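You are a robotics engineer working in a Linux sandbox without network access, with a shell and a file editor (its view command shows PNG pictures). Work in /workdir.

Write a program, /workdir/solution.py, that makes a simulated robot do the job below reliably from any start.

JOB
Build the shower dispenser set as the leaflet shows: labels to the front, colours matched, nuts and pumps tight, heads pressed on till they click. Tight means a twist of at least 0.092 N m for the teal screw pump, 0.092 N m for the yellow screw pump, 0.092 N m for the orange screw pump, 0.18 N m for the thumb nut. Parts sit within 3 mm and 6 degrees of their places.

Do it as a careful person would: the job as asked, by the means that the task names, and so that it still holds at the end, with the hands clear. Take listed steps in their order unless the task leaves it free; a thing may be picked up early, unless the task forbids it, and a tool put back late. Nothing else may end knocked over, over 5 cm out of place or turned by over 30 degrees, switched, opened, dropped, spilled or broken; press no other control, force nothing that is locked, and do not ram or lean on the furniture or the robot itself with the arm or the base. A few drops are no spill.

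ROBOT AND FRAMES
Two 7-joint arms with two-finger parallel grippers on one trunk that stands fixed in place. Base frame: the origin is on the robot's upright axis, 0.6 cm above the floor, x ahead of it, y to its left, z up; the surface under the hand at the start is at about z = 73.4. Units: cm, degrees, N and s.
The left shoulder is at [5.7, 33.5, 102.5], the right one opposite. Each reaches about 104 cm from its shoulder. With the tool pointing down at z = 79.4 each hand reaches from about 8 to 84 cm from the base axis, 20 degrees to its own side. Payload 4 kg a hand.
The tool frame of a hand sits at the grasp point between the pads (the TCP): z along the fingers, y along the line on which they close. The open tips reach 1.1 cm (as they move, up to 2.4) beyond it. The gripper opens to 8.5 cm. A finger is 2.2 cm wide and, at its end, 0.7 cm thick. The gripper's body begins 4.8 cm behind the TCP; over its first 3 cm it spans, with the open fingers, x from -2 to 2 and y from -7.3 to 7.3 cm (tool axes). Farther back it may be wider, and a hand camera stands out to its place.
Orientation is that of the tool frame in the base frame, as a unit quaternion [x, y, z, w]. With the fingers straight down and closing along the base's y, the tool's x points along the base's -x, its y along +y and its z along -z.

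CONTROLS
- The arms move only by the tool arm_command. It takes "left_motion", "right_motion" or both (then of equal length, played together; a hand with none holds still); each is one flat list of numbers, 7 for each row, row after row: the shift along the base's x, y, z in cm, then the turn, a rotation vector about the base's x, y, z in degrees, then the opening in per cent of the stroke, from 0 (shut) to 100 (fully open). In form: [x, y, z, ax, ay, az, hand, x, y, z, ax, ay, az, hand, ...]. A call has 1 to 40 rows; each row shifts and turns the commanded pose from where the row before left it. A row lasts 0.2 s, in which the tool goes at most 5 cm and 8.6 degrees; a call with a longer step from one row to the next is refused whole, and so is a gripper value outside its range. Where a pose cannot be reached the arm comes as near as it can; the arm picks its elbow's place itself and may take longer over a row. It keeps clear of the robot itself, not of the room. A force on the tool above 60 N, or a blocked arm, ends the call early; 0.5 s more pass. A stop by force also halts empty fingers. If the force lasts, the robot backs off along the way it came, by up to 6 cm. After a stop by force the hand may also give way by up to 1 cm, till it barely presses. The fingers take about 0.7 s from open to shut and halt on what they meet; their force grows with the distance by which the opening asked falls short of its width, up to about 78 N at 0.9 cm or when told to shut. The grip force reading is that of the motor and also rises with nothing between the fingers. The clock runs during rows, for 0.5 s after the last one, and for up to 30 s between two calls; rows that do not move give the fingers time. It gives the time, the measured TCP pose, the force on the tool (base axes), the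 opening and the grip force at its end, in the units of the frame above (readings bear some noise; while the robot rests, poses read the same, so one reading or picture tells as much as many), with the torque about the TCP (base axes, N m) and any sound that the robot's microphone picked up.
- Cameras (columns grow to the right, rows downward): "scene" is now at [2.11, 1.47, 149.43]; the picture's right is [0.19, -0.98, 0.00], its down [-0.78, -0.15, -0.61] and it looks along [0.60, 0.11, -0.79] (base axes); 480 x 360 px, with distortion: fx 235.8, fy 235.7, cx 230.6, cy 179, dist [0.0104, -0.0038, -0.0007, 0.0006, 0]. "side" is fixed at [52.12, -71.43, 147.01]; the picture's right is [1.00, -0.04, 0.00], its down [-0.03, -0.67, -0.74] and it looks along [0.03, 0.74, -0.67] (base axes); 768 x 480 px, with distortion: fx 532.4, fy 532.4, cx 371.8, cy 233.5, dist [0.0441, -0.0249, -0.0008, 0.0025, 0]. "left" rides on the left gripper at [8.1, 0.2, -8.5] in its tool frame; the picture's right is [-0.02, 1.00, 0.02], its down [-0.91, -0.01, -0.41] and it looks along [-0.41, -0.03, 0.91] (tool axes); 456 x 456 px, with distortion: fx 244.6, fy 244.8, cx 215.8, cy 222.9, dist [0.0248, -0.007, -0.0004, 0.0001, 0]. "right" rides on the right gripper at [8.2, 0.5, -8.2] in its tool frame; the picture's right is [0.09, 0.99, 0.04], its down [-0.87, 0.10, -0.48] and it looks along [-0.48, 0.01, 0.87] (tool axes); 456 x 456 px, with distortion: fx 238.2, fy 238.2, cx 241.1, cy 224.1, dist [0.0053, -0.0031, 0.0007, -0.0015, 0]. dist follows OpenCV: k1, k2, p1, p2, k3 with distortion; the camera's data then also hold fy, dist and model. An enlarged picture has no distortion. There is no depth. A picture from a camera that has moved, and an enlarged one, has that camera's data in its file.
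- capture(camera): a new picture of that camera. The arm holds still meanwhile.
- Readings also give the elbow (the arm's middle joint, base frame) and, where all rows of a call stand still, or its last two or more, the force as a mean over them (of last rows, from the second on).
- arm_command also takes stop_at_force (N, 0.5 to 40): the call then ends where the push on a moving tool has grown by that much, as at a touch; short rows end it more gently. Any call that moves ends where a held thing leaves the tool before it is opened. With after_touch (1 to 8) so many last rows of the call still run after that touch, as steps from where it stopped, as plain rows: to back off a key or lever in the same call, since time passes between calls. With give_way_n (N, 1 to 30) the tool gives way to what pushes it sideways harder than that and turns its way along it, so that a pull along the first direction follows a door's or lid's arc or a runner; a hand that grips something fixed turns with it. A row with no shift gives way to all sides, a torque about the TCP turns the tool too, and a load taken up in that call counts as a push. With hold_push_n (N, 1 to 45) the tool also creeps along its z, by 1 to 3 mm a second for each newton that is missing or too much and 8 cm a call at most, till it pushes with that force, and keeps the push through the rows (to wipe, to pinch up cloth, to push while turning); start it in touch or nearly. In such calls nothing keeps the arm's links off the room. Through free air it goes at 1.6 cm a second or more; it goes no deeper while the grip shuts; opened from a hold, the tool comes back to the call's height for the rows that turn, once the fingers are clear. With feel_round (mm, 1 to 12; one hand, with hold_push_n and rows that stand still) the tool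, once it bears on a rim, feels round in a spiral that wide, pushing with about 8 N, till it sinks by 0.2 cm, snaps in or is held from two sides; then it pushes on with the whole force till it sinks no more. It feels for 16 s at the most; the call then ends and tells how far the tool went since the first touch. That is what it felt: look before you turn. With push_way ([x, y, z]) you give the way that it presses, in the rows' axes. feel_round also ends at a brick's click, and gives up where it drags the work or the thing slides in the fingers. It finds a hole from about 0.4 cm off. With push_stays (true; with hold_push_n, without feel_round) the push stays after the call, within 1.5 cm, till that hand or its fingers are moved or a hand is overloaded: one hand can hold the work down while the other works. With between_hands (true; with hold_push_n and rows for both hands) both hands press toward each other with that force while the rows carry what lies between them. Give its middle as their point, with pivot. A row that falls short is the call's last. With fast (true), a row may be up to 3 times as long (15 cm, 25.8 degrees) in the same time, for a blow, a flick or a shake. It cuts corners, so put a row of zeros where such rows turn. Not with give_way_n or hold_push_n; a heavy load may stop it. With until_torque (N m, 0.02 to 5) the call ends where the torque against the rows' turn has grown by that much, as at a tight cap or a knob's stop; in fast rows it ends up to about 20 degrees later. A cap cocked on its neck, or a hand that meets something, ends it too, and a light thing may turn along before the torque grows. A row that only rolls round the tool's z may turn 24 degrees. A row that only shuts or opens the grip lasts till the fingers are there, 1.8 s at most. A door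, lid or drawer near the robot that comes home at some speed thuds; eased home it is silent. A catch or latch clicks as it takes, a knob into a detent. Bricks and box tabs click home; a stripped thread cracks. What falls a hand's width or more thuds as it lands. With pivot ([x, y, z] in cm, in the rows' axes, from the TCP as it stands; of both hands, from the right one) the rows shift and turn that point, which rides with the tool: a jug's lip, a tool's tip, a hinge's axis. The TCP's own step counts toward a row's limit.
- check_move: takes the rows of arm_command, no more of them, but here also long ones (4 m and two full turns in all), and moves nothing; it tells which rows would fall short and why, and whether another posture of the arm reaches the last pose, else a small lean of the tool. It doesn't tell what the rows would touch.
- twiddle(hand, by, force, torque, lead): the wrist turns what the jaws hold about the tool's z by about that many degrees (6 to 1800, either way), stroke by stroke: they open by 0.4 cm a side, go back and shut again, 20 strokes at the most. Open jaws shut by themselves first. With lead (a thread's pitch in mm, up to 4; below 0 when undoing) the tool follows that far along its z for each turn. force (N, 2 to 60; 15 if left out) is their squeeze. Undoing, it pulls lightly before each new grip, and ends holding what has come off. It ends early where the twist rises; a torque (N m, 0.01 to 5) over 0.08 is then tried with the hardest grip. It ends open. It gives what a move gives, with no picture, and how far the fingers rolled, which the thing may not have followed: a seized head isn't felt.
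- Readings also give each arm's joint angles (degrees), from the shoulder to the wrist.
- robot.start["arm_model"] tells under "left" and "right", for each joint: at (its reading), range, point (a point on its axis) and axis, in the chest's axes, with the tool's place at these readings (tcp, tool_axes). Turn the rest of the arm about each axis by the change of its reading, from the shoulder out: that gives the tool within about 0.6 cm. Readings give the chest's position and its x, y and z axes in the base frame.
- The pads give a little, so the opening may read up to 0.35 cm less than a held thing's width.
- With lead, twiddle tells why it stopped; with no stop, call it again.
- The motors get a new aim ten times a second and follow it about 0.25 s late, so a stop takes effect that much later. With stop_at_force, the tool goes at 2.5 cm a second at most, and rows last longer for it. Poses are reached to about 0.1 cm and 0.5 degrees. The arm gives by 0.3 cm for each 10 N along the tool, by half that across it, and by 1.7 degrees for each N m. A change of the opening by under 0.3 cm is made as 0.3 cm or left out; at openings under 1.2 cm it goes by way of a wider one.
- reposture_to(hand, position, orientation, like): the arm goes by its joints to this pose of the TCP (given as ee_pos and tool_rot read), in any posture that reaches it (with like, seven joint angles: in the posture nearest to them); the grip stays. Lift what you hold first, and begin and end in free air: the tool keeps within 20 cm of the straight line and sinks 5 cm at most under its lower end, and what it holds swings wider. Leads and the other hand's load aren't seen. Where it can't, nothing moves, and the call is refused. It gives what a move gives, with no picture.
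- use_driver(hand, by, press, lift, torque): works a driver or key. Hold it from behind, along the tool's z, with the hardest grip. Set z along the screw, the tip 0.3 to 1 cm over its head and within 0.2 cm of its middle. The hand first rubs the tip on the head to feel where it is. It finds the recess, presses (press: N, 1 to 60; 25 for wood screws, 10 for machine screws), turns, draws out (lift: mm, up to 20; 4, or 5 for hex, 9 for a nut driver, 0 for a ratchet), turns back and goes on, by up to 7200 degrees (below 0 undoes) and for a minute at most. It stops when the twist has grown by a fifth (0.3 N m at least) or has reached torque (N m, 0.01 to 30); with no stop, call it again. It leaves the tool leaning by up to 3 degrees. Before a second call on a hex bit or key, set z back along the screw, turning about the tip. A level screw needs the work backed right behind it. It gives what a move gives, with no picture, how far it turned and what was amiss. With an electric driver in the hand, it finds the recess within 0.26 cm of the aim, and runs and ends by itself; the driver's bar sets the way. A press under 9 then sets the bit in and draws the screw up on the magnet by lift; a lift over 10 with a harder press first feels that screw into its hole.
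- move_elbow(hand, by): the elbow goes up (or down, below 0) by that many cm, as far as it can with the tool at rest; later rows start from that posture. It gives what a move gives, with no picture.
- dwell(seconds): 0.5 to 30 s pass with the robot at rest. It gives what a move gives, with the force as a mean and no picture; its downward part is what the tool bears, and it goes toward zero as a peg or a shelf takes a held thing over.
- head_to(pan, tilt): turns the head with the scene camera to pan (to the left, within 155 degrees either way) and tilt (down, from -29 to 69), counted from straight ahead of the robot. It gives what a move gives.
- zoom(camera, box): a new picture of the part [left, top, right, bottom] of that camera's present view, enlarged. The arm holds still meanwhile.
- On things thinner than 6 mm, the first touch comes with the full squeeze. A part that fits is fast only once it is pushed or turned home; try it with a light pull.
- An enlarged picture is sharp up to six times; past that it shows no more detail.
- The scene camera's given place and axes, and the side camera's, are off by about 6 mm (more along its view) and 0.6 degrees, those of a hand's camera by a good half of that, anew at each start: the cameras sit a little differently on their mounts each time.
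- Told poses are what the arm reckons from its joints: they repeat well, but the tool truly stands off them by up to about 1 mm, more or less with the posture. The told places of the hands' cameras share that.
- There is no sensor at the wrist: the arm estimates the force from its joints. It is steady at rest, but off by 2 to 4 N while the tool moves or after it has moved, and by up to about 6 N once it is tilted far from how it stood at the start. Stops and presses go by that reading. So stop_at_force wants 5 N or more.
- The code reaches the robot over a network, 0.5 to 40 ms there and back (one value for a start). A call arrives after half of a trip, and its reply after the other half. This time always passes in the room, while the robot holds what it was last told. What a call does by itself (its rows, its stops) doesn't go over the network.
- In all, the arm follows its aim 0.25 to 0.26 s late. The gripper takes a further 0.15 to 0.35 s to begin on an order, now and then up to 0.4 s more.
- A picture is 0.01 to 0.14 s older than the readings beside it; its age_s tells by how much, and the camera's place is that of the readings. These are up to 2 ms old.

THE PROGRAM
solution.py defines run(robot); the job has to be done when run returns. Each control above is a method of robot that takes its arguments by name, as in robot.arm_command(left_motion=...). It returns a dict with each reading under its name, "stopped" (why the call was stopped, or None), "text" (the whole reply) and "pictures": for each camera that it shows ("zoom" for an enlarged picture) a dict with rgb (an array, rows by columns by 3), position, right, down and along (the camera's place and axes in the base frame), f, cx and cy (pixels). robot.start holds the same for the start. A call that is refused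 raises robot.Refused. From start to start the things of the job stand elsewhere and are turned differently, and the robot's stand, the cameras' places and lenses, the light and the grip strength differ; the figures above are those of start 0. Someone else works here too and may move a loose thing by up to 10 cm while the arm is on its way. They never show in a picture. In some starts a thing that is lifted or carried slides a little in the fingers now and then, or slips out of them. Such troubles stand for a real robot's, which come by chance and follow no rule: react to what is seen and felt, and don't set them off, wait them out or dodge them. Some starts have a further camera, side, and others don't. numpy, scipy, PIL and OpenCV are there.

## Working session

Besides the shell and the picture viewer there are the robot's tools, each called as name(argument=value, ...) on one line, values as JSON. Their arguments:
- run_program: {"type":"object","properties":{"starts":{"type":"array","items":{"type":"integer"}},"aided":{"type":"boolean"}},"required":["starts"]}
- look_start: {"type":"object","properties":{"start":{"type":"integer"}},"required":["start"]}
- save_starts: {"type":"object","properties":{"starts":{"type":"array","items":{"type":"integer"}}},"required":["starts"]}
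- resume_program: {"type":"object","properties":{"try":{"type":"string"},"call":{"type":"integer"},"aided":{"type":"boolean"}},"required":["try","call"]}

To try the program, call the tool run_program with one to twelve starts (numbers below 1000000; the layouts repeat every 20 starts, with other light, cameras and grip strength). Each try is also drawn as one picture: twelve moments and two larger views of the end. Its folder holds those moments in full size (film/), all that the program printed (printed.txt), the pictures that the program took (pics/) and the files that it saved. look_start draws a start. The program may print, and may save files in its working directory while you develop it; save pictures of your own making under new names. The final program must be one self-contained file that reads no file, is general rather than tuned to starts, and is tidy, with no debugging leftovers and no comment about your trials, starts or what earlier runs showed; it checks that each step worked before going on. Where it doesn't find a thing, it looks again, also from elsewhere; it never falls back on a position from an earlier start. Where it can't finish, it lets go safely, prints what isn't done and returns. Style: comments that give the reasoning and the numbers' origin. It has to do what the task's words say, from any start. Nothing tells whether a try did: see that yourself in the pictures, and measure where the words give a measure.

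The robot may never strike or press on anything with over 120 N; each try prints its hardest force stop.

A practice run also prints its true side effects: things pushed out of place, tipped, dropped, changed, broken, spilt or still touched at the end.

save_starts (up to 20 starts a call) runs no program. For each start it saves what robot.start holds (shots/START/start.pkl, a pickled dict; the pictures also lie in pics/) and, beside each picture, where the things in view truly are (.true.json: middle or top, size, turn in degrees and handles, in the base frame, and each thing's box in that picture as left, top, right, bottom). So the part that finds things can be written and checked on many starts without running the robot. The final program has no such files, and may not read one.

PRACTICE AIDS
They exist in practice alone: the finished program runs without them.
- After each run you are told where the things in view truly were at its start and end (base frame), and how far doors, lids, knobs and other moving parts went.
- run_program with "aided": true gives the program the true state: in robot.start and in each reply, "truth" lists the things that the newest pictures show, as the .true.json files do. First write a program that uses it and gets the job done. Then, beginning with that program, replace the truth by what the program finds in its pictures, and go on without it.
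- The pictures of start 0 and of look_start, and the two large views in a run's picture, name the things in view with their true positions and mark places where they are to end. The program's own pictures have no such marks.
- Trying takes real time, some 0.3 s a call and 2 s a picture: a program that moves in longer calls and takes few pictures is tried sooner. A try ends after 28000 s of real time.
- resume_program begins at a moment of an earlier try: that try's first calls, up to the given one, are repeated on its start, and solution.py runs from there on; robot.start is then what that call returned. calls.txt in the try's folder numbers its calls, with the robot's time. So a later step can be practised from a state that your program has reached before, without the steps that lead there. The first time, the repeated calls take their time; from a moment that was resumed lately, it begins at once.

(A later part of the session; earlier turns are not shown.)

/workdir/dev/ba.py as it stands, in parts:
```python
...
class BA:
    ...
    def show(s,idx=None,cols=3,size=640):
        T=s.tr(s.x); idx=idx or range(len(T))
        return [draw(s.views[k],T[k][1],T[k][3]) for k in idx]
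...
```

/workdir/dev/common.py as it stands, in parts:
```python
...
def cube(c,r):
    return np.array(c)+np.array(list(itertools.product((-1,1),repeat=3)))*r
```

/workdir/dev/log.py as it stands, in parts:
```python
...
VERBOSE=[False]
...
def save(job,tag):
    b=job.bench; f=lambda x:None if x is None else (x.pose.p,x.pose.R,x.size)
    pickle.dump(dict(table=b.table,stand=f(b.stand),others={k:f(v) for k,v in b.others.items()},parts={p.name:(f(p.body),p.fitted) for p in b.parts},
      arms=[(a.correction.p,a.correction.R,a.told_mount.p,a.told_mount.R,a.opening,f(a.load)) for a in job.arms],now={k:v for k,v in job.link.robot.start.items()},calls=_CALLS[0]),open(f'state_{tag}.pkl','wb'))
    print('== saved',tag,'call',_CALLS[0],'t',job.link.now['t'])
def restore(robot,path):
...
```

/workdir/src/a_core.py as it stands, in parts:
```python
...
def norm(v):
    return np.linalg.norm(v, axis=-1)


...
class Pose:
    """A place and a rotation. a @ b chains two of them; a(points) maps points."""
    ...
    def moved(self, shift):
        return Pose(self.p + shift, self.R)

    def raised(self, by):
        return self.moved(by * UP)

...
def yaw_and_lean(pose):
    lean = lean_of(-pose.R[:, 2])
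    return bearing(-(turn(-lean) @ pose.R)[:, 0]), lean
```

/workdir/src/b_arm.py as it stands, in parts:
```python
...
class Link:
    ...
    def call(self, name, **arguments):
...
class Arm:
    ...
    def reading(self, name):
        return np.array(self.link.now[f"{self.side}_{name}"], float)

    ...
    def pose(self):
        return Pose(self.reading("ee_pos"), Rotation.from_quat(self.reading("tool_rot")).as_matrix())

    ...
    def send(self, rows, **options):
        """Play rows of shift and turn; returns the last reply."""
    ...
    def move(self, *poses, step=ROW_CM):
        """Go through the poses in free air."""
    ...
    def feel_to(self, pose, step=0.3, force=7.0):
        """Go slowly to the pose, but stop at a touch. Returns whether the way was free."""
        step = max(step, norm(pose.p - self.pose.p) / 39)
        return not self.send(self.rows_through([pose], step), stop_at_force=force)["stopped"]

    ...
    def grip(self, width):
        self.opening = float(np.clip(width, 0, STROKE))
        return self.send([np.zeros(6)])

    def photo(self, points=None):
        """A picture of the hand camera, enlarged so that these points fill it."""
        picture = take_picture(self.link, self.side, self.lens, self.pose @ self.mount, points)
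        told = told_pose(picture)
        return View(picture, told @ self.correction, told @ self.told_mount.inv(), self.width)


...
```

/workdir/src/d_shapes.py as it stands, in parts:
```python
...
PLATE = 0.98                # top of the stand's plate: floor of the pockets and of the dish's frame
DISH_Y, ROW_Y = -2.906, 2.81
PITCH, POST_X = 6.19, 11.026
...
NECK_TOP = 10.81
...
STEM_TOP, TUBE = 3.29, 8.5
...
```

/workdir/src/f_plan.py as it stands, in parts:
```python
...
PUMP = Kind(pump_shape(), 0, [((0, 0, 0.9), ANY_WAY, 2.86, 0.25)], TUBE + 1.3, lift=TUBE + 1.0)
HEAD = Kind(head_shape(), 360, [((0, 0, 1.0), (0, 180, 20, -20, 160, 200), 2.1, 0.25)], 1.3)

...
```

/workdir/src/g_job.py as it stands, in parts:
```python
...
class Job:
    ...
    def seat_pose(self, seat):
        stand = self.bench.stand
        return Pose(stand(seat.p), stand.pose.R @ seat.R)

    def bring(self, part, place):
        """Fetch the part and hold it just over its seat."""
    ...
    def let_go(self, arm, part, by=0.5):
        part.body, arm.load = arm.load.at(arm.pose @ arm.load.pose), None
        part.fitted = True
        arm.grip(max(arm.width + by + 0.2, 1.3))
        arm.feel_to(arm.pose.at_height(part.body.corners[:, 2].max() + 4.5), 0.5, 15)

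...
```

resume_program(try="009_start14", call=153, aided=true)

```text
start 14: the program ran to its end; ended at 402 s after 15 calls; force stops 0; side effects: the hand isn't clear of disp stand; picture: runs/010_start14/film.png
truly, at the start (base frame, cm): dispenser stand middle [46.8, 5.0, 80.2], turned -99.0 degrees; shampoo refill flask middle [69.8, 32.5, 79.9], turned 161.0 degrees; conditioner refill flask middle [60.2, 24.6, 79.9], turned 87.0 degrees; shower gel refill flask middle [59.5, 0.8, 79.9], turned -45.0 degrees; lock bar middle [48.8, 32.8, 75.7], turned -73.0 degrees; drip dish middle [36.1, 20.6, 74.8], turned -94.0 degrees; bamboo drip grid middle [28.3, -5.2, 74.8], turned 66.0 degrees; thumb nut middle [27.6, -22.1, 74.7], turned -98.0 degrees; thumb nut middle [35.3, -21.2, 74.7], turned -124.0 degrees; teal screw pump middle [55.9, -33.1, 81.8], turned 4.0 degrees; yellow screw pump middle [55.1, -20.0, 81.8], turned -100.0 degrees; orange screw pump middle [55.5, -26.6, 81.8], turned -137.0 degrees; teal pump head middle [34.6, -27.1, 75.1], turned -141.0 degrees; yellow pump head middle [43.8, -20.9, 75.1], turned -84.0 degrees; orange pump head middle [44.4, -13.9, 75.1], turned -88.0 degrees; pump rack middle [55.5, -26.6, 79.4], turned -87.0 degrees
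truly, at the end (base frame, cm): dispenser stand middle [46.8, 5.0, 80.2], turned -99.0 degrees; shampoo refill flask middle [50.8, 11.0, 80.9], turned -99.0 degrees; conditioner refill flask middle [49.8, 4.5, 80.9], turned -99.0 degrees; shower gel refill flask middle [48.8, -1.9, 80.9], turned -99.0 degrees; lock bar middle [49.8, 4.6, 84.9], turned -99.0 degrees; drip dish middle [43.8, 5.5, 75.9], turned 81.0 degrees; bamboo drip grid middle [43.8, 5.4, 76.3], turned 81.0 degrees; thumb nut middle [48.0, -7.0, 85.8], turned 34.0 degrees; thumb nut middle [35.3, -21.2, 74.7], turned -124.0 degrees; teal screw pump middle [55.9, -33.1, 81.8], turned 4.0 degrees; yellow screw pump middle [55.1, -20.0, 81.8], turned -100.0 degrees; orange screw pump middle [55.5, -26.6, 81.8], turned -137.0 degrees; teal pump head middle [34.6, -27.1, 75.1], turned -141.0 degrees; yellow pump head middle [43.8, -20.9, 75.1], turned -84.0 degrees; orange pump head middle [44.4, -13.9, 75.1], turned -88.0 degrees; pump rack middle [55.5, -26.6, 79.4], turned -87.0 degrees
      a0 thumb nut [47.9, -7.0, 87.3] 21.0 0 [86.7, 87.9]
   #155 t=209 arm_command {'stop_at_force': 5} l [47.89, -7.06, 88.45] F [-0.4, 0.5, 1.3] M [-0.12, 0.02, 0.17] w 2.52 35.7 stopped in row 22 (left hand): the force on the tool changed by as much as was asked; the commanded pose now lies on the row's line, as far along as the tool got
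       a1 dispenser stand [46.8, 5.0, 80.2] -99.0 0 [74.1, 86.3]
       a1 thumb nut [47.9, -7.0, 86.4] 22.0 0 [85.8, 87.0]
   #157 t=231 twiddle {'hand': 'left', 'by': 360, 'force': 15, 'lead': 1.0, 'torque': 0.22} l [47.91, -7.07, 88.37] F [-0.7, 0.5, -0.3] M [-0.08, -0.13, 0.08] w 3.85 0.0 fingers rolled: 360.0 | strokes: 3
       b0 dispenser stand [46.8, 5.0, 80.2] -99.0 0 [74.1, 86.3]
       b0 thumb nut [47.9, -7.0, 86.3] 22.0 0 [85.7, 86.9]
   #159 t=264 twiddle {'hand': 'left', 'by': 360, 'force': 15, 'lead': 1.0, 'torque': 0.22} l [47.84, -7.02, 88.31] F [-1.3, -0.4, -0.4] M [0.09, -0.23, -0.01] w 3.85 0.0 fingers rolled: 360.0 | strokes: 3
       b1 dispenser stand [46.8, 5.0, 80.2] -99.0 0 [74.1, 86.3]
       b1 thumb nut [47.9, -7.0, 86.2] 22.0 0 [85.6, 86.8]
   #161 t=297 twiddle {'hand': 'left', 'by': 360, 'force': 15, 'lead': 1.0, 'torque': 0.22} l [47.85, -7.06, 88.23] F [-0.1, -0.2, 0.0] M [0.0, -0.13, 0.06] w 3.85 0.0 fingers rolled: 360.0 | strokes: 3
       b2 dispenser stand [46.8, 5.0, 80.2] -99.0 0 [74.1, 86.3]
       b2 thumb nut [47.9, -7.0, 86.1] 22.0 0 [85.5, 86.7]
   #163 t=329 twiddle {'hand': 'left', 'by': 360, 'force': 15, 'lead': 1.0, 'torque': 0.22} l [47.87, -7.0, 88.12] F [0.5, -0.7, 1.2] M [0.11, 0.03, 0.09] w 3.85 0.0 fingers rolled: 360.0 | strokes: 3
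       b3 dispenser stand [46.8, 5.0, 80.2] -99.0 0 [74.1, 86.3]
       b3 thumb nut [47.9, -7.0, 86.0] 23.0 0 [85.4, 86.6]
   #165 t=362 twiddle {'hand': 'left', 'by': 360, 'force': 15, 'lead': 1.0, 'torque': 0.22} l [47.91, -7.06, 88.05] F [-1.0, -1.1, -0.5] M [0.11, -0.27, 0.11] w 3.85 0.1 fingers rolled: 360.0 | strokes: 3
       b4 dispenser stand [46.8, 5.0, 80.2] -99.0 0 [74.1, 86.3]
       b4 thumb nut [48.0, -7.0, 85.9] 23.0 0 [85.3, 86.5]
   #167 t=402 twiddle {'hand': 'left', 'by': 360, 'force': 15, 'lead': 1.0, 'torque': 0.22} l [47.91, -7.06, 87.98] F [-1.4, 1.3, -0.8] M [-0.14, -0.17, 0.11] w 3.85 0.0 fingers rolled: 323.0 | strokes: 4 | stopped: the twist at the wrist rose to the torque asked for
       b5 dispenser stand [46.8, 5.0, 80.2] -99.0 0 [74.1, 86.3]
       b5 thumb nut [48.0, -7.0, 85.8] 34.0 0 [85.2, 86.4]
```

```bash
cd /workdir && sed -n '1,4p' dev/x2.py >> dev/log.py && cat > dev/x2.py <<'E'
def run(robot):
    t0=time.time()
    job=restore(robot,'/workdir/runs/009_start14/state_nut.pkl'); VERBOSE[0]=True; _CALLS[0]=168
    arm=[a for a in job.arms if a.load][0]; st=job.bench.stand
    pt=st([POST_X,ROW_Y,11])
    for k,tq in enumerate((0.22,0.26,0.3,0.35,0.4,0.5,0.7,1.0,1.5)):
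        r=job.link.call('twiddle',hand=arm.side,by=30,force=15,lead=1.0,torque=tq)
        show(job,arm,'b%d'%k,pt)
    print({k:v for k,v in r.items() if not k.startswith(('left','right','text','truth','chest'))},time.time()-t0)
E
./mk x2; tail -2 runs/010_start14/calls.txt
```

```text
167 401.6 s twiddle
168 401.7 s zoom
```

resume_program(try="010_start14", call=168, aided=true)

```text
start 14: the program ran to its end; ended at 497 s after 18 calls; force stops 0; side effects: the hand isn't clear of disp stand; picture: runs/011_start14/film.png
truly, at the start (base frame, cm): dispenser stand middle [46.8, 5.0, 80.2], turned -99.0 degrees; shampoo refill flask middle [69.8, 32.5, 79.9], turned 161.0 degrees; conditioner refill flask middle [60.2, 24.6, 79.9], turned 87.0 degrees; shower gel refill flask middle [59.5, 0.8, 79.9], turned -45.0 degrees; lock bar middle [48.8, 32.8, 75.7], turned -73.0 degrees; drip dish middle [36.1, 20.6, 74.8], turned -94.0 degrees; bamboo drip grid middle [28.3, -5.2, 74.8], turned 66.0 degrees; thumb nut middle [27.6, -22.1, 74.7], turned -98.0 degrees; thumb nut middle [35.3, -21.2, 74.7], turned -124.0 degrees; teal screw pump middle [55.9, -33.1, 81.8], turned 4.0 degrees; yellow screw pump middle [55.1, -20.0, 81.8], turned -100.0 degrees; orange screw pump middle [55.5, -26.6, 81.8], turned -137.0 degrees; teal pump head middle [34.6, -27.1, 75.1], turned -141.0 degrees; yellow pump head middle [43.8, -20.9, 75.1], turned -84.0 degrees; orange pump head middle [44.4, -13.9, 75.1], turned -88.0 degrees; pump rack middle [55.5, -26.6, 79.4], turned -87.0 degrees
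truly, at the end (base frame, cm): dispenser stand middle [46.8, 5.0, 80.2], turned -99.0 degrees; shampoo refill flask middle [50.8, 11.0, 80.9], turned -99.0 degrees; conditioner refill flask middle [49.8, 4.5, 80.9], turned -99.0 degrees; shower gel refill flask middle [48.7, -1.9, 80.9], turned -99.0 degrees; lock bar middle [49.8, 4.6, 84.9], turned -99.0 degrees; drip dish middle [43.8, 5.5, 75.9], turned 81.0 degrees; bamboo drip grid middle [43.8, 5.4, 76.3], turned 81.0 degrees; thumb nut middle [48.0, -7.0, 85.8], turned 18.0 degrees; thumb nut middle [35.3, -21.2, 74.7], turned -124.0 degrees; teal screw pump middle [55.9, -33.1, 81.8], turned 4.0 degrees; yellow screw pump middle [55.1, -20.0, 81.8], turned -100.0 degrees; orange screw pump middle [55.5, -26.6, 81.8], turned -137.0 degrees; teal pump head middle [34.6, -27.1, 75.1], turned -141.0 degrees; yellow pump head middle [43.8, -20.9, 75.1], turned -84.0 degrees; orange pump head middle [44.4, -13.9, 75.1], turned -88.0 degrees; pump rack middle [55.5, -26.6, 79.4], turned -87.0 degrees
 w 3.77 0.0 fingers rolled: 0.0 | strokes: 2 | stopped: the twist at the wrist rose to the torque asked for
       b2 dispenser stand [46.8, 5.0, 80.2] -99.0 0 [74.1, 86.3]
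       b2 thumb nut [48.0, -7.0, 85.8] 19.0 0 [85.2, 86.4]
   #175 t=448 twiddle {'hand': 'left', 'by': 30, 'force': 15, 'lead': 1.0, 'torque': 0.35} l [47.97, -7.04, 87.98] F [0.2, -1.3, -0.2] M [0.21, 0.02, -0.02] w 3.77 0.1 fingers rolled: 1.0 | strokes: 2 | stopped: the twist at the wrist rose to the torque asked for
       b3 dispenser stand [46.8, 5.0, 80.2] -99.0 0 [74.1, 86.3]
       b3 thumb nut [48.0, -7.0, 85.8] 19.0 0 [85.2, 86.4]
   #177 t=459 twiddle {'hand': 'left', 'by': 30, 'force': 15, 'lead': 1.0, 'torque': 0.4} l [48.0, -7.03, 88.01] F [-0.3, 0.1, -1.1] M [-0.04, -0.13, 0.0] w 3.8 0.0 fingers rolled: 0.0 | strokes: 2 | stopped: the twist at the wrist rose to the torque asked for
       b4 dispenser stand [46.8, 5.0, 80.2] -99.0 0 [74.1, 86.3]
       b4 thumb nut [48.0, -7.0, 85.8] 18.0 0 [85.2, 86.4]
   #179 t=466 twiddle {'hand': 'left', 'by': 30, 'force': 15, 'lead': 1.0, 'torque': 0.5} l [47.97, -7.04, 88.01] F [0.1, 0.1, 0.1] M [0.0, -0.04, 0.03] w 3.77 0.0 fingers rolled: 30.0 | strokes: 1
       b5 dispenser stand [46.8, 5.0, 80.2] -99.0 0 [74.1, 86.3]
       b5 thumb nut [48.0, -7.0, 85.8] 18.0 0 [85.2, 86.4]
   #181 t=479 twiddle {'hand': 'left', 'by': 30, 'force': 15, 'lead': 1.0, 'torque': 0.7} l [47.96, -7.08, 88.02] F [-1.9, 0.2, -0.5] M [-0.02, -0.34, 0.03] w 3.77 0.1 fingers rolled: 10.0 | strokes: 2 | stopped: the twist at the wrist rose to the torque asked for
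       b6 dispenser stand [46.8, 5.0, 80.2] -99.0 0 [74.1, 86.3]
       b6 thumb nut [48.0, -7.0, 85.8] 18.0 0 [85.2, 86.4]
   #183 t=491 twiddle {'hand': 'left', 'by': 30, 'force': 15, 'lead': 1.0, 'torque': 1.0} l [47.94, -7.06, 88.0] F [-1.1, 0.6, -1.1] M [-0.14, -0.27, 0.05] w 3.87 0.0 fingers rolled: 30.0 | strokes: 1
       b7 dispenser stand [46.8, 5.0, 80.2] -99.0 0 [74.1, 86.3]
       b7 thumb nut [48.0, -7.0, 85.8] 18.0 0 [85.2, 86.4]
   #185 t=497 twiddle {'hand': 'left', 'by': 30, 'force': 15, 'lead': 1.0, 'torque': 1.5} l [47.92, -7.08, 88.0] F [-0.5, 0.5, 0.1] M [-0.12, -0.25, 0.08] w 3.72 0.0 fingers rolled: 30.0 | strokes: 1
       b8 dispenser stand [46.8, 5.0, 80.2] -99.0 0 [74.1, 86.3]
       b8 thumb nut [48.0, -7.0, 85.8] 18.0 0 [85.2, 86.4]
{'stopped': None, 't': 497.4, 'head pan, tilt': [11.6, 62.1], 'fingers rolled': 30.0, 'strokes': 1, 'pictures': {}} 147.14351677894592
```

```bash
cd /workdir && head -9 runs/011_start14/printed.txt | grep -v stand | cut -c1-260
```

```text
   #169 t=413 twiddle {'hand': 'left', 'by': 30, 'force': 15, 'lead': 1.0, 'torque': 0.22} l [47.9, -7.06, 87.95] F [-0.5, -0.2, 1.3] M [-0.02, -0.04, 0.09] w 3.77 0.0 fingers rolled: 1.0 | strokes: 2 | stopped: the twist at the wrist rose to the torque asked 
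       b0 thumb nut [48.0, -7.0, 85.8] 19.0 0 [85.2, 86.4]
   #171 t=425 twiddle {'hand': 'left', 'by': 30, 'force': 15, 'lead': 1.0, 'torque': 0.26} l [47.92, -7.06, 87.97] F [-2.2, 0.1, 0.3] M [0.01, -0.35, 0.18] w 3.77 0.0 fingers rolled: 1.0 | strokes: 2 | stopped: the twist at the wrist rose to the torque asked f
       b1 thumb nut [48.0, -7.0, 85.8] 19.0 0 [85.2, 86.4]
   #173 t=436 twiddle {'hand': 'left', 'by': 30, 'force': 15, 'lead': 1.0, 'torque': 0.3} l [47.94, -7.03, 87.95] F [-1.0, -0.7, -0.5] M [0.09, -0.22, 0.17] w 3.77 0.0 fingers rolled: 0.0 | strokes: 2 | stopped: the twist at the wrist rose to the torque asked 
       b2 thumb nut [48.0, -7.0, 85.8] 19.0 0 [85.2, 86.4]
```

```bash
cd /workdir && cat > dev/x2.py <<'E'
def tr(job,arm,pt,name):
    arm.photo(cube(pt,2.5))
    return [(t['centre'],t['yaw'],t['tilt']) for t in job.link.now.get('truth',[]) if name in t['name'] and norm(np.array(t['centre'][:2])-pt[:2])<2]
def run(robot):
    t0=time.time()
    job=restore(robot,'/workdir/runs/009_start14/state_nut.pkl'); _CALLS[0]=168
    arm=[a for a in job.arms if a.load][0]; st=job.bench.stand; P=job.parts
    pt=st([POST_X,ROW_Y,11])
    print(arm.roll_now)
    arm.grip(0); print(arm.width,arm.reading('gripper_force'),arm.reading('moment'))
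    for d in [3]*8+[10]*3+[-10]*3+[-3]*11:
        arm.send([[0,0,d/3600,0,0,d]]); print(d,'%.1f'%yaw_and_lean(arm.pose)[0],arm.reading('moment')[2],tr(job,arm,pt,'nut')[0][1],end=' | ')
    print(time.time()-t0)
    job.let_go(arm,P['first thumb nut'])
    arm,aim=job.bring(P['orange pump'],(PITCH,ROW_Y,PLATE+NECK_TOP-1.3)); save(job,'pump')
    VERBOSE[0]=True
    pt=st([PITCH,ROW_Y,12.5])
    arm.feel_to(aim.raised(2.5),0.3,6)
    show(job,arm,'a0',pt)
    arm.feel_to(aim,0.08,5)
    print('above aim',arm.pose.p-aim.p)
    show(job,arm,'a1',pt)
    for k in range(5):
        r=job.link.call('twiddle',hand=arm.side,by=240,force=15,lead=3.0,torque=0.12)
        show(job,arm,'b%d'%k,pt)
    print(time.time()-t0)
E
./mk x2
```

```text
(no output)
```

resume_program(try="010_start14", call=168, aided=true)

```text
start 14: the program ran to its end; ended at 578 s after 86 calls; force stops 0; side effects: the hand isn't clear of disp orange pump; picture: runs/012_start14/film.png
truly, at the start (base frame, cm): dispenser stand middle [46.8, 5.0, 80.2], turned -99.0 degrees; shampoo refill flask middle [69.8, 32.5, 79.9], turned 161.0 degrees; conditioner refill flask middle [60.2, 24.6, 79.9], turned 87.0 degrees; shower gel refill flask middle [59.5, 0.8, 79.9], turned -45.0 degrees; lock bar middle [48.8, 32.8, 75.7], turned -73.0 degrees; drip dish middle [36.1, 20.6, 74.8], turned -94.0 degrees; bamboo drip grid middle [28.3, -5.2, 74.8], turned 66.0 degrees; thumb nut middle [27.6, -22.1, 74.7], turned -98.0 degrees; thumb nut middle [35.3, -21.2, 74.7], turned -124.0 degrees; teal screw pump middle [55.9, -33.1, 81.8], turned 4.0 degrees; yellow screw pump middle [55.1, -20.0, 81.8], turned -100.0 degrees; orange screw pump middle [55.5, -26.6, 81.8],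 turned -137.0 degrees; teal pump head middle [34.6, -27.1, 75.1], turned -141.0 degrees; yellow pump head middle [43.8, -20.9, 75.1], turned -84.0 degrees; orange pump head middle [44.4, -13.9, 75.1], turned -88.0 degrees; pump rack middle [55.5, -26.6, 79.4], turned -87.0 degrees
truly, at the end (base frame, cm): dispenser stand middle [46.8, 5.0, 80.2], turned -99.0 degrees; shampoo refill flask middle [50.8, 11.0, 80.9], turned -99.0 degrees; conditioner refill flask middle [49.8, 4.5, 80.9], turned -99.0 degrees; shower gel refill flask middle [48.7, -2.0, 80.9], turned -100.0 degrees; lock bar middle [49.8, 4.6, 84.9], turned -99.0 degrees; drip dish middle [43.7, 5.5, 75.9], turned 81.0 degrees; bamboo drip grid middle [43.8, 5.4, 76.3], turned 80.0 degrees; thumb nut middle [47.9, -7.0, 85.8], turned 25.0 degrees; thumb nut middle [35.3, -21.2, 74.7], turned -124.0 degrees; teal screw pump middle [55.9, -33.1, 81.8], turned 4.0 degrees; yellow screw pump middle [55.1, -20.0, 81.8], turned -100.0 degrees; orange screw pump middle [48.7, -2.0, 82.5], turned -66.0 degrees; teal pump head middle [34.6, -27.1, 75.1], turned -141.0 degrees; yellow pump head middle [43.8, -20.9, 75.1], turned -84.0 degrees; orange pump head middle [44.4, -13.9, 75.1], turned -88.0 degrees; pump rack middle [55.5, -26.6, 79.4], turned -87.0 degrees
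anded pose now lies on the row's line, as far along as the tool got
above aim [ 0.02 -0.    0.82]
       a1 dispenser stand [46.8, 5.0, 80.2] -99.0 0 [74.1, 86.3]
       a1 shower gel refill flask [48.8, -2.0, 80.9] -99.0 0 [75.2, 86.7]
       a1 orange screw pump [48.8, -2.0, 83.3] 112.0 0 [77.0, 89.5]
   #245 t=488 twiddle {'hand': 'right', 'by': 240, 'force': 15, 'lead': 3.0, 'torque': 0.12} r [48.7, -1.97, 88.61] F [1.5, 0.3, 0.6] M [0.09, 0.26, 0.17] w 4.47 0.1 fingers rolled: 240.0 | strokes: 3
       b0 dispenser stand [46.8, 5.0, 80.2] -99.0 0 [74.1, 86.3]
       b0 shower gel refill flask [48.8, -2.0, 80.9] -100.0 0 [75.2, 86.7]
       b0 orange screw pump [48.8, -2.0, 83.1] -129.0 0 [76.8, 89.3]
   #247 t=508 twiddle {'hand': 'right', 'by': 240, 'force': 15, 'lead': 3.0, 'torque': 0.12} r [48.72, -1.92, 88.36] F [0.9, -0.4, -0.4] M [0.15, 0.18, 0.0] w 4.47 0.1 fingers rolled: 240.0 | strokes: 2
       b1 dispenser stand [46.8, 5.0, 80.2] -99.0 0 [74.1, 86.3]
       b1 shower gel refill flask [48.8, -2.0, 80.9] -100.0 0 [75.2, 86.7]
       b1 orange screw pump [48.8, -2.0, 82.9] -9.0 0 [76.6, 89.1]
   #249 t=538 twiddle {'hand': 'right', 'by': 240, 'force': 15, 'lead': 3.0, 'torque': 0.12} r [48.63, -1.93, 88.19] F [0.5, -0.9, 1.2] M [0.29, 0.11, -0.03] w 4.47 0.0 fingers rolled: 240.0 | strokes: 3
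       b2 dispenser stand [46.8, 5.0, 80.2] -99.0 0 [74.1, 86.3]
       b2 shower gel refill flask [48.7, -1.9, 80.9] -100.0 0 [75.2, 86.7]
       b2 orange screw pump [48.7, -1.9, 82.6] 111.0 0 [76.4, 88.9]
   #251 t=566 twiddle {'hand': 'right', 'by': 240, 'force': 15, 'lead': 3.0, 'torque': 0.12} r [48.66, -2.0, 88.05] F [1.1, -0.4, 0.3] M [0.15, 0.25, 0.06] w 4.52 0.1 fingers rolled: 178.0 | strokes: 4 | stopped: the twist at the wrist rose to the torque asked for
       b3 dispenser stand [46.8, 5.0, 80.2] -99.0 0 [74.1, 86.3]
       b3 shower gel refill flask [48.7, -2.0, 80.9] -99.0 0 [75.2, 86.7]
       b3 orange screw pump [48.7, -2.0, 82.5] -66.0 0 [76.2, 88.8]
   #253 t=578 twiddle {'hand': 'right', 'by': 240, 'force': 15, 'lead': 3.0, 'torque': 0.12} r [48.66, -1.99, 88.07] F [0.5, 0.6, -0.5] M [0.1, 0.09, -0.07] w 4.52 0.1 fingers rolled: 2.0 | strokes: 2 | stopped: the twist at the wrist rose to the torque asked for
       b4 dispenser stand [46.8, 5.0, 80.2] -99.0 0 [74.1, 86.3]
       b4 shower gel refill flask [48.7, -2.0, 80.9] -100.0 0 [75.2, 86.7]
       b4 orange screw pump [48.7, -2.0, 82.5] -66.0 0 [76.2, 88.8]
259.04734230041504
```

```bash
cd /workdir && head -22 runs/012_start14/printed.txt | grep -v "dispenser stand" | cut -c1-900
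```

```text
85.6
2.52 35.5 [-0.2  -0.16  0.25]
3 27.8 0.0 36.0 | 3 30.9 0.02 39.0 | 3 34.1 0.04 42.0 | 3 37.1 0.1 45.0 | 3 40.0 0.03 48.0 | 3 42.9 0.11 51.0 | 3 46.1 0.12 54.0 | 3 49.0 0.11 57.0 | 10 59.2 0.02 67.0 | 10 69.2 0.1 77.0 | 10 79.1 0.07 87.0 | -10 69.1 0.15 77.0 | -10 59.2 0.04 67.0 | -10 49.2 -0.04 57.0 | -3 46.3 -0.05 54.0 | -3 43.1 0.02 51.0 | -3 40.2 0.02 48.0 | -3 37.1 -0.01 45.0 | -3 34.3 -0.07 42.0 | -3 31.4 0.04 39.0 | -3 28.5 0.13 36.0 | -3 25.5 0.16 33.0 | -3 22.6 0.27 30.0 | -3 19.9 0.44 28.0 | -3 16.9 0.57 25.0 | 51.243204832077026
   fit001 look q=0.78 d [ 0.01 -0.01  0.03  0.    0.    0.  ] at [ 55.51 -26.61  84.64] yaw -137.0 size 1.062 0.3s
   fit002 look q=0.76 d [-0.01  0.   -0.01  0.    0.    0.  ] at [ 55.51 -26.61  84.64] yaw -137.0 size 1.062 0.2s
   fit003 see_load q=0.68 d [ 0.01  0.01  0.03 -0.03  0.03 -0.  ] at [ 0.  -0.   2.7] yaw -134.6 size 1.062 0.1s
   fit004 see_stand q=0.67 d [ 0.05 -0.03  0.    0.    0.   -0.  ] at [46.8   4.94 74.08] yaw -98.9 size 1.061 0.1s
== saved pump call 240 t 456.3
   #241 t=462 arm_command {'stop_at_force': 6} r [48.78, -1.98, 90.31] F [1.4, 0.1, 0.4] M [0.09, 0.33, 0.08] w 2.96 35.4 
       a0 shower gel refill flask [48.7, -1.9, 80.9] -99.0 0 [75.2, 86.7]
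       a0 orange screw pump [48.8, -2.0, 84.8] 112.0 0 [78.5, 91.1]
   #243 t=468 arm_command {'stop_at_force': 5} r [48.75, -2.01, 88.73] F [1.8, 0.9, 1.8] M [0.05, 0.35, 0.19] w 2.96 36.6 stopped in row 25 (right hand): the force on the tool changed by as much as was asked; the commanded pose now lies on the row's line, as far along as the tool got
above aim [ 0.02 -0.    0.82]
       a1 shower gel refill flask [48.8, -2.0, 80.9] -99.0 0 [75.2, 86.7]
       a1 orange screw pump [48.8, -2.0, 83.3] 112.0 0 [77.0, 89.5]
   #245 t=488 twiddle {'hand': 'right', 'by': 240, 'force': 15, 'lead': 3.0, 'torque': 0.12} r [48.7, -1.97, 88.61] F [1.5, 0.3, 0.6] M [0.09, 0.26, 0.17] w 4.47 0.1 fingers rolled: 240.0 | strokes: 3
       b0 shower gel refill flask [48.8, -2.0, 80.9] -100.0 0 [75.2, 86.7]
       b0 orange screw pump [48.8, -2.0, 83.1] -129.0 0 [76.8, 89.3]
   #247 t=508 twiddle {'hand': 'right', 'by': 240, 'force': 15, 'lead': 3.0, 'torque': 0.12} r [48.72, -1.92, 88.36] F [0.9, -0.4, -0.4] M [0.15, 0.18, 0.0] w 4.47 0.1 fingers rolled: 240.0 | strokes: 2
```

```bash
cd /workdir && sed -n '1,3p' dev/x2.py >> dev/log.py && cat > dev/x2.py <<'E'
def run(robot):
    t0=time.time()
    job=restore(robot,'/workdir/runs/012_start14/state_pump.pkl'); _CALLS[0]=254
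    arm=[a for a in job.arms if a.load][0]; st=job.bench.stand; P=job.parts
    pt=st([PITCH,ROW_Y,12.5])
    print(arm.roll_now)
    arm.grip(0); print(arm.width,arm.reading('gripper_force'),arm.reading('moment'))
    for k in range(4):
        job.link.call('dwell',seconds=0.5); print(arm.reading('moment'),end=' ')
    for d in [3]*6+[10]*2+[-10]*1+[-3]*16:
        arm.send([[0,0,d/1200*(abs(d)>5),0,0,d]]); print(d,'%.1f'%yaw_and_lean(arm.pose)[0],arm.reading('moment')[2],[x[1] for x in tr(job,arm,pt,'')],end=' | ')
    print(time.time()-t0)
    job.let_go(arm,P['orange pump']); P['orange pump'].body.pose=job.seat_pose(Pose([PITCH,ROW_Y,10.52]))
    print(tr(job,arm,pt,''))
    arm,aim=job.bring(P['orange head'],(PITCH,ROW_Y,10.52+STEM_TOP-1.3)); save(job,'head')
    VERBOSE[0]=True
    pt=st([PITCH,ROW_Y,13.5])
    arm.feel_to(aim,0.08,5)
    print('above aim',arm.pose.p-aim.p)
    for k in range(10):
        print(tr(job,arm,pt,'head'))
        arm.send([[0,0,-0.15,0,0,0]])
    job.let_go(arm,P['orange head'])
    show(job,arm,'end',pt)
    print(time.time()-t0)
E
./mk x2; tail -1 runs/012_start14/calls.txt
```

```text
254 577.6 s zoom
```

resume_program(try="012_start14", call=254, aided=true)

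```text
start 14: the program crashed; ended at 622 s after 66 calls; force stops 0; side effects: disp orange head is still touched; picture: runs/013_start14/film.png
truly, at the start (base frame, cm): dispenser stand middle [46.8, 5.0, 80.2], turned -99.0 degrees; shampoo refill flask middle [69.8, 32.5, 79.9], turned 161.0 degrees; conditioner refill flask middle [60.2, 24.6, 79.9], turned 87.0 degrees; shower gel refill flask middle [59.5, 0.8, 79.9], turned -45.0 degrees; lock bar middle [48.8, 32.8, 75.7], turned -73.0 degrees; drip dish middle [36.1, 20.6, 74.8], turned -94.0 degrees; bamboo drip grid middle [28.3, -5.2, 74.8], turned 66.0 degrees; thumb nut middle [27.6, -22.1, 74.7], turned -98.0 degrees; thumb nut middle [35.3, -21.2, 74.7], turned -124.0 degrees; teal screw pump middle [55.9, -33.1, 81.8], turned 4.0 degrees; yellow screw pump middle [55.1, -20.0, 81.8], turned -100.0 degrees; orange screw pump middle [55.5, -26.6, 81.8], turned -137.0 degrees; teal pump head middle [34.6, -27.1, 75.1], turned -141.0 degrees; yellow pump head middle [43.8, -20.9, 75.1], turned -84.0 degrees; orange pump head middle [44.4, -13.9, 75.1], turned -88.0 degrees; pump rack middle [55.5, -26.6, 79.4], turned -87.0 degrees
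truly, at the end (base frame, cm): dispenser stand middle [46.8, 5.0, 80.2], turned -99.0 degrees; shampoo refill flask middle [50.8, 11.0, 80.9], turned -99.0 degrees; conditioner refill flask middle [49.8, 4.5, 80.9], turned -99.0 degrees; shower gel refill flask middle [48.7, -2.0, 80.9], turned -101.0 degrees; lock bar middle [49.8, 4.6, 84.9], turned -99.0 degrees; drip dish middle [43.7, 5.5, 75.9], turned 81.0 degrees; bamboo drip grid middle [43.8, 5.4, 76.3], turned 80.0 degrees; thumb nut middle [47.9, -7.0, 85.8], turned 25.0 degrees; thumb nut middle [35.3, -21.2, 74.7], turned -124.0 degrees; teal screw pump middle [55.9, -33.1, 81.8], turned 4.0 degrees; yellow screw pump middle [55.1, -20.0, 81.8], turned -100.0 degrees; orange screw pump middle [48.7, -2.0, 82.5], turned -67.0 degrees; teal pump head middle [34.6, -27.1, 75.1], turned -141.0 degrees; yellow pump head middle [43.8, -20.9, 75.1], turned -84.0 degrees; orange pump head middle [44.7, -13.9, 75.0], turned -88.0 degrees; pump rack middle [55.5, -26.6, 79.4], turned -87.0 degrees
168.6
3.04 35.4 [ 0.08  0.09 -0.08]
[ 0.11  0.09 -0.07] [ 0.1   0.1  -0.08] [ 0.1   0.09 -0.09] [ 0.08  0.07 -0.09] 3 -148.3 -0.08 [-98.0, -63.0] | 3 -145.6 -0.08 [-98.0, -60.0] | 3 -142.3 -0.03 [-98.0, -57.0] | 3 -139.3 -0.04 [-98.0, -54.0] | 3 -136.3 -0.08 [-98.0, -51.0] | 3 -133.3 -0.04 [-98.0, -48.0] | 10 -123.3 -0.04 [-98.0, -38.0] | 10 -113.3 -0.04 [-98.0, -28.0] | -10 -123.2 -0.04 [-101.0, -38.0] | -3 -126.3 -0.03 [-101.0, -41.0] | -3 -129.1 0.13 [-101.0, -43.0] | -3 -132.4 0.04 [-101.0, -47.0] | -3 -135.1 0.13 [-101.0, -50.0] | -3 -138.2 0.13 [-101.0, -52.0] | -3 -141.2 0.17 [-101.0, -56.0] | -3 -144.1 0.01 [-101.0, -58.0] | -3 -147.1 0.1 [-101.0, -61.0] | -3 -150.0 0.21 [-101.0, -64.0] | -3 -152.6 0.3 [-101.0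, -67.0] | -3 -155.0 0.76 [-101.0, -67.0] | -3 -158.1 0.72 [-101.0, -67.0] | -3 -161.2 0.67 [-101.0, -67.0] | -3 -164.3 0.53 [-101.0, -67.0] | -3 -167.3 0.59 [-101.0, -67.0] | -3 -170.1 0.64 [-101.0, -67.0] | 60.20461654663086
[([48.7, -2.0, 80.9], -101.0, 0), ([48.7, -2.0, 82.5], -67.0, 0)]
   fit001 look q=0.71 d [-0.07 -0.01  0.02  0.    0.   -0.22] at [ 45.48 -13.87  74.12] yaw -88.2 size 1.062 0.3s
   fit002 look q=0.58 d [-0.    0.02 -0.06  0.    0.   -0.16] at [ 45.48 -13.85  74.05] yaw -88.4 size 1.062 0.2s
   #320 t=622 arm_command {'stop_at_force': 7.0} l [45.5, -13.9, 77.31] F [-1.9, 0.6, 1.1] M [-0.09, -0.36, 0.04] w 4.29 0.3 stopped in row 4 (left hand): the force on the tool changed by as much as was asked; the commanded pose now lies on the row's line, as far along as the tool got
Traceback (most recent call last):
  File "solution.py", line 1229, in run
    arm,aim=job.bring(P['orange head'],(PITCH,ROW_Y,10.52+STEM_TOP-1.3)); save(job,'head')
            ~~~~~~~~~^^^^^^^^^^^^^^^^^^^^^^^^^^^^^^^^^^^^^^^^^^^^^^^^^^^
  File "solution.py", line 1114, in bring
    grasp = self.pick(part, [self.seat_pose(seat) for seat in seats], kind.entry)
  File "solution.py", line 1086, in pick
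    raise Setback("touched")
<run_path>.Setback: touched
```

```bash
cd /workdir && head -18 runs/013_start14/printed.txt | grep -v "dispenser stand" | cut -c1-1100
```

```text
168.6
3.04 35.4 [ 0.08  0.09 -0.08]
[ 0.11  0.09 -0.07] [ 0.1   0.1  -0.08] [ 0.1   0.09 -0.09] [ 0.08  0.07 -0.09] 3 -148.3 -0.08 [-98.0, -63.0] | 3 -145.6 -0.08 [-98.0, -60.0] | 3 -142.3 -0.03 [-98.0, -57.0] | 3 -139.3 -0.04 [-98.0, -54.0] | 3 -136.3 -0.08 [-98.0, -51.0] | 3 -133.3 -0.04 [-98.0, -48.0] | 10 -123.3 -0.04 [-98.0, -38.0] | 10 -113.3 -0.04 [-98.0, -28.0] | -10 -123.2 -0.04 [-101.0, -38.0] | -3 -126.3 -0.03 [-101.0, -41.0] | -3 -129.1 0.13 [-101.0, -43.0] | -3 -132.4 0.04 [-101.0, -47.0] | -3 -135.1 0.13 [-101.0, -50.0] | -3 -138.2 0.13 [-101.0, -52.0] | -3 -141.2 0.17 [-101.0, -56.0] | -3 -144.1 0.01 [-101.0, -58.0] | -3 -147.1 0.1 [-101.0, -61.0] | -3 -150.0 0.21 [-101.0, -64.0] | -3 -152.6 0.3 [-101.0, -67.0] | -3 -155.0 0.76 [-101.0, -67.0] | -3 -158.1 0.72 [-101.0, -67.0] | -3 -161.2 0.67 [-101.0, -67.0] | -3 -164.3 0.53 [-101.0, -67.0] | -3 -167.3 0.59 [-101.0, -67.0] | -3 -170.1 0.64 [-101.0, -67.0] | 60.20461654663086
[([48.7, -2.0, 80.9], -101.0, 0), ([48.7, -2.0, 82.5], -67.0, 0)]
   fit001 look q=0.71 d [-0.07 -0.01  0.02  0.    0.   -0.22] at [ 45.48 -13.87  74.12] yaw -88.2 size 1.062 0.3s
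   fit002 look q=0.58 d [-0.    0.02 -0.06  0.    0.   -0.16] at [ 45.48 -13.85  74.05] yaw -88.4 size 1.062 0.2s
   #320 t=622 arm_command {'stop_at_force': 7.0} l [45.5, -13.9, 77.31] F [-1.9, 0.6, 1.1] M [-0.09, -0.36, 0.04] w 4.29 0.3 stopped in row 4 (left hand): the force on the tool changed by as much as was asked; the commanded pose now lies on the row's line, as far along as the tool got
Traceback (most recent call last):
  File "solution.py", line 1229, in run
    arm,aim=job.bring(P['orange head'],(PITCH,ROW_Y,10.52+STEM_TOP-1.3)); save(job,'head')
            ~~~~~~~~~^^^^^^^^^^^^^^^^^^^^^^^^^^^^^^^^^^^^^^^^^^^^^^^^^^^
  File "solution.py", line 1114, in bring
    grasp = self.pick(part, [self.seat_pose(seat) for seat in seats], kind.entry)
  File "solution.py", line 1086, in pick
```

```bash
cd /workdir && sed -i 's/(0, 180, 20, -20, 160, 200)/(90, 270, 70, 110, 250, 290)/' src/f_plan.py && cat > dev/x2.py <<'E'
def run(robot):
    t0=time.time()
    job=restore(robot,'/workdir/runs/012_start14/state_pump.pkl'); _CALLS[0]=254
    arm=[a for a in job.arms if a.load][0]; st=job.bench.stand; P=job.parts
    job.let_go(arm,P['orange pump']); P['orange pump'].body.pose=job.seat_pose(Pose([PITCH,ROW_Y,10.52]))
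    arm,aim=job.bring(P['orange head'],(PITCH,ROW_Y,10.52+STEM_TOP-1.3)); save(job,'head')
    VERBOSE[0]=True
    pt=st([PITCH,ROW_Y,13.5])
    arm.feel_to(aim,0.08,5)
    print('above aim',arm.pose.p-aim.p)
    for k in range(10):
        print(tr(job,arm,pt,'head'))
        arm.send([[0,0,-0.15,0,0,0]])
    job.let_go(arm,P['orange head'])
    show(job,arm,'end',pt)
    print(time.time()-t0)
E
./mk x2
```

```text
(no output)
```

resume_program(try="012_start14", call=254, aided=true)

```text
start 14: the program ran to its end; ended at 620 s after 42 calls; force stops 0; side effects: the hand isn't clear of disp orange head; picture: runs/014_start14/film.png
truly, at the start (base frame, cm): dispenser stand middle [46.8, 5.0, 80.2], turned -99.0 degrees; shampoo refill flask middle [69.8, 32.5, 79.9], turned 161.0 degrees; conditioner refill flask middle [60.2, 24.6, 79.9], turned 87.0 degrees; shower gel refill flask middle [59.5, 0.8, 79.9], turned -45.0 degrees; lock bar middle [48.8, 32.8, 75.7], turned -73.0 degrees; drip dish middle [36.1, 20.6, 74.8], turned -94.0 degrees; bamboo drip grid middle [28.3, -5.2, 74.8], turned 66.0 degrees; thumb nut middle [27.6, -22.1, 74.7], turned -98.0 degrees; thumb nut middle [35.3, -21.2, 74.7], turned -124.0 degrees; teal screw pump middle [55.9, -33.1, 81.8], turned 4.0 degrees; yellow screw pump middle [55.1, -20.0, 81.8], turned -100.0 degrees; orange screw pump middle [55.5, -26.6, 81.8], turned -137.0 degrees; teal pump head middle [34.6, -27.1, 75.1], turned -141.0 degrees; yellow pump head middle [43.8, -20.9, 75.1], turned -84.0 degrees; orange pump head middle [44.4, -13.9, 75.1], turned -88.0 degrees; pump rack middle [55.5, -26.6, 79.4], turned -87.0 degrees
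truly, at the end (base frame, cm): dispenser stand middle [46.8, 5.0, 80.2], turned -99.0 degrees; shampoo refill flask middle [50.8, 11.0, 80.9], turned -99.0 degrees; conditioner refill flask middle [49.8, 4.5, 80.9], turned -99.0 degrees; shower gel refill flask middle [48.8, -2.0, 80.9], turned -99.0 degrees; lock bar middle [49.8, 4.6, 84.9], turned -99.0 degrees; drip dish middle [43.7, 5.5, 75.9], turned 81.0 degrees; bamboo drip grid middle [43.8, 5.4, 76.3], turned 80.0 degrees; thumb nut middle [47.9, -7.0, 85.8], turned 25.0 degrees; thumb nut middle [35.3, -21.2, 74.7], turned -124.0 degrees; teal screw pump middle [55.9, -33.1, 81.8], turned 4.0 degrees; yellow screw pump middle [55.1, -20.0, 81.8], turned -100.0 degrees; orange screw pump middle [48.8, -2.0, 82.5], turned -65.0 degrees; teal pump head middle [34.6, -27.1, 75.1], turned -141.0 degrees; yellow pump head middle [43.8, -20.9, 75.1], turned -84.0 degrees; orange pump head middle [47.6, -1.8, 89.3], turned -99.0 degrees; pump rack middle [55.5, -26.6, 79.4], turned -87.0 degrees
_load q=0.60 d [0.02 0.01 0.02 0.06 0.61 0.03] at [0.01 0.   2.73] yaw 110.2 size 1.062 0.1s
   fit004 see_stand q=0.60 d [-0.07  0.06 -0.02  0.    0.   -0.24] at [46.73  5.   74.06] yaw -99.2 size 1.061 0.1s
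== saved head call 272 t 605.2
   #273 t=608 arm_command {'stop_at_force': 5} l [48.63, -1.96, 91.19] F [-1.0, -0.7, 1.5] M [0.0, -0.18, 0.19] w 2.24 35.9 stopped in row 13 (left hand): the force on the tool changed by as much as was asked; the commanded pose now lies on the row's line, as far along as the tool got
above aim [ 0.   -0.02  1.12]
[([47.5, -1.8, 89.5], -100.0, 0)]
   #275 t=609 arm_command {} l [48.65, -1.98, 91.2] F [-1.4, -0.4, 3.8] M [0.01, -0.16, 0.19] w 2.24 35.4 
[([47.5, -1.8, 89.5], -100.0, 0)]
   #277 t=610 arm_command {} l [48.67, -1.99, 91.17] F [-1.5, -0.3, 5.1] M [0.04, -0.14, 0.19] w 2.24 36.0 
[([47.6, -1.8, 89.5], -100.0, 0)]
   #279 t=611 arm_command {} l [48.64, -2.0, 91.13] F [-0.7, -0.6, 7.1] M [0.01, -0.1, 0.22] w 2.24 35.7 
[([47.5, -1.8, 89.4], -100.0, 0)]
   #281 t=612 arm_command {} l [48.67, -2.03, 91.11] F [-1.0, -0.4, 8.3] M [0.01, -0.06, 0.19] w 2.24 36.0 
[([47.6, -1.8, 89.4], -100.0, 0)]
   #283 t=612 arm_command {} l [48.68, -2.04, 91.08] F [-1.6, 0.1, 11.0] M [0.02, -0.08, 0.2] w 2.24 35.9 
[([47.6, -1.8, 89.4], -100.0, 0)]
   #285 t=613 arm_command {} l [48.71, -2.06, 91.08] F [-1.9, 0.8, 12.5] M [-0.04, -0.11, 0.2] w 2.24 35.6 
[([47.6, -1.9, 89.4], -100.0, 0)]
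   #287 t=614 arm_command {} l [48.73, -2.06, 91.05] F [-2.1, 1.1, 13.6] M [0.03, -0.08, 0.19] w 2.24 35.6 
[([47.6, -1.9, 89.4], -100.0, 0)]
   #289 t=614 arm_command {} l [48.73, -2.04, 90.95] F [-2.7, 1.5, 14.7] M [0.03, -0.12, 0.22] w 2.24 35.9 
[([47.6, -1.8, 89.3], -100.0, 0)]
   #291 t=615 arm_command {} l [48.75, -2.04, 90.93] F [-3.2, 2.0, 17.1] M [0.05, -0.08, 0.23] w 2.24 35.7 
[([47.7, -1.8, 89.2], -99.0, 0)]
   #293 t=616 arm_command {} l [48.76, -2.04, 90.9] F [-3.7, 2.2, 18.6] M [0.06, -0.09, 0.24] w 2.24 36.0 
   #294 t=618 arm_command {} l [48.74, -2.02, 90.96] F [-1.7, -0.5, -0.9] M [0.02, -0.18, 0.19] w 2.89 0.0 
   #295 t=620 arm_command {'stop_at_force': 15} l [48.63, -1.98, 93.38] F [0.4, 0.6, -1.9] M [-0.16, 0.13, 0.05] w 2.91 0.0 
       end dispenser stand [46.8, 5.0, 80.2] -99.0 0 [74.1, 86.3]
       end shower gel refill flask [48.8, -2.0, 80.9] -99.0 0 [75.2, 86.7]
       end orange screw pump [48.8, -2.0, 82.5] -65.0 0 [76.2, 88.8]
       end orange pump head [47.6, -1.8, 89.3] -99.0 1 [88.3, 90.3]
59.531065464019775
```

```bash
cd /workdir && cat > dev/x2.py <<'E'
def run(robot):
    t0=time.time()
    job=restore(robot,'/workdir/runs/014_start14/state_head.pkl'); _CALLS[0]=273
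    arm=[a for a in job.arms if a.load][0]; st=job.bench.stand; P=job.parts
    VERBOSE[0]=True
    pt=st([PITCH,ROW_Y,13.5])
    for f in (10,16,22,28,34,40):
        r=arm.send([np.zeros(6)]*8,hold_push_n=f)
        print(tr(job,arm,pt,'pump'),{k:v for k,v in r.items() if not k.startswith(('left','right','text','truth','chest','head','pic'))})
    job.let_go(arm,P['orange head'])
    show(job,arm,'end',pt)
    arm.opening=8.5
    arm.move(arm.pose.moved([0,0,1]),arm.pose.moved(10*arm.pose.R[:,0]))
    show(job,arm,'end2',pt)
    print(time.time()-t0)
E
./mk x2
```

```text
(no output)
```

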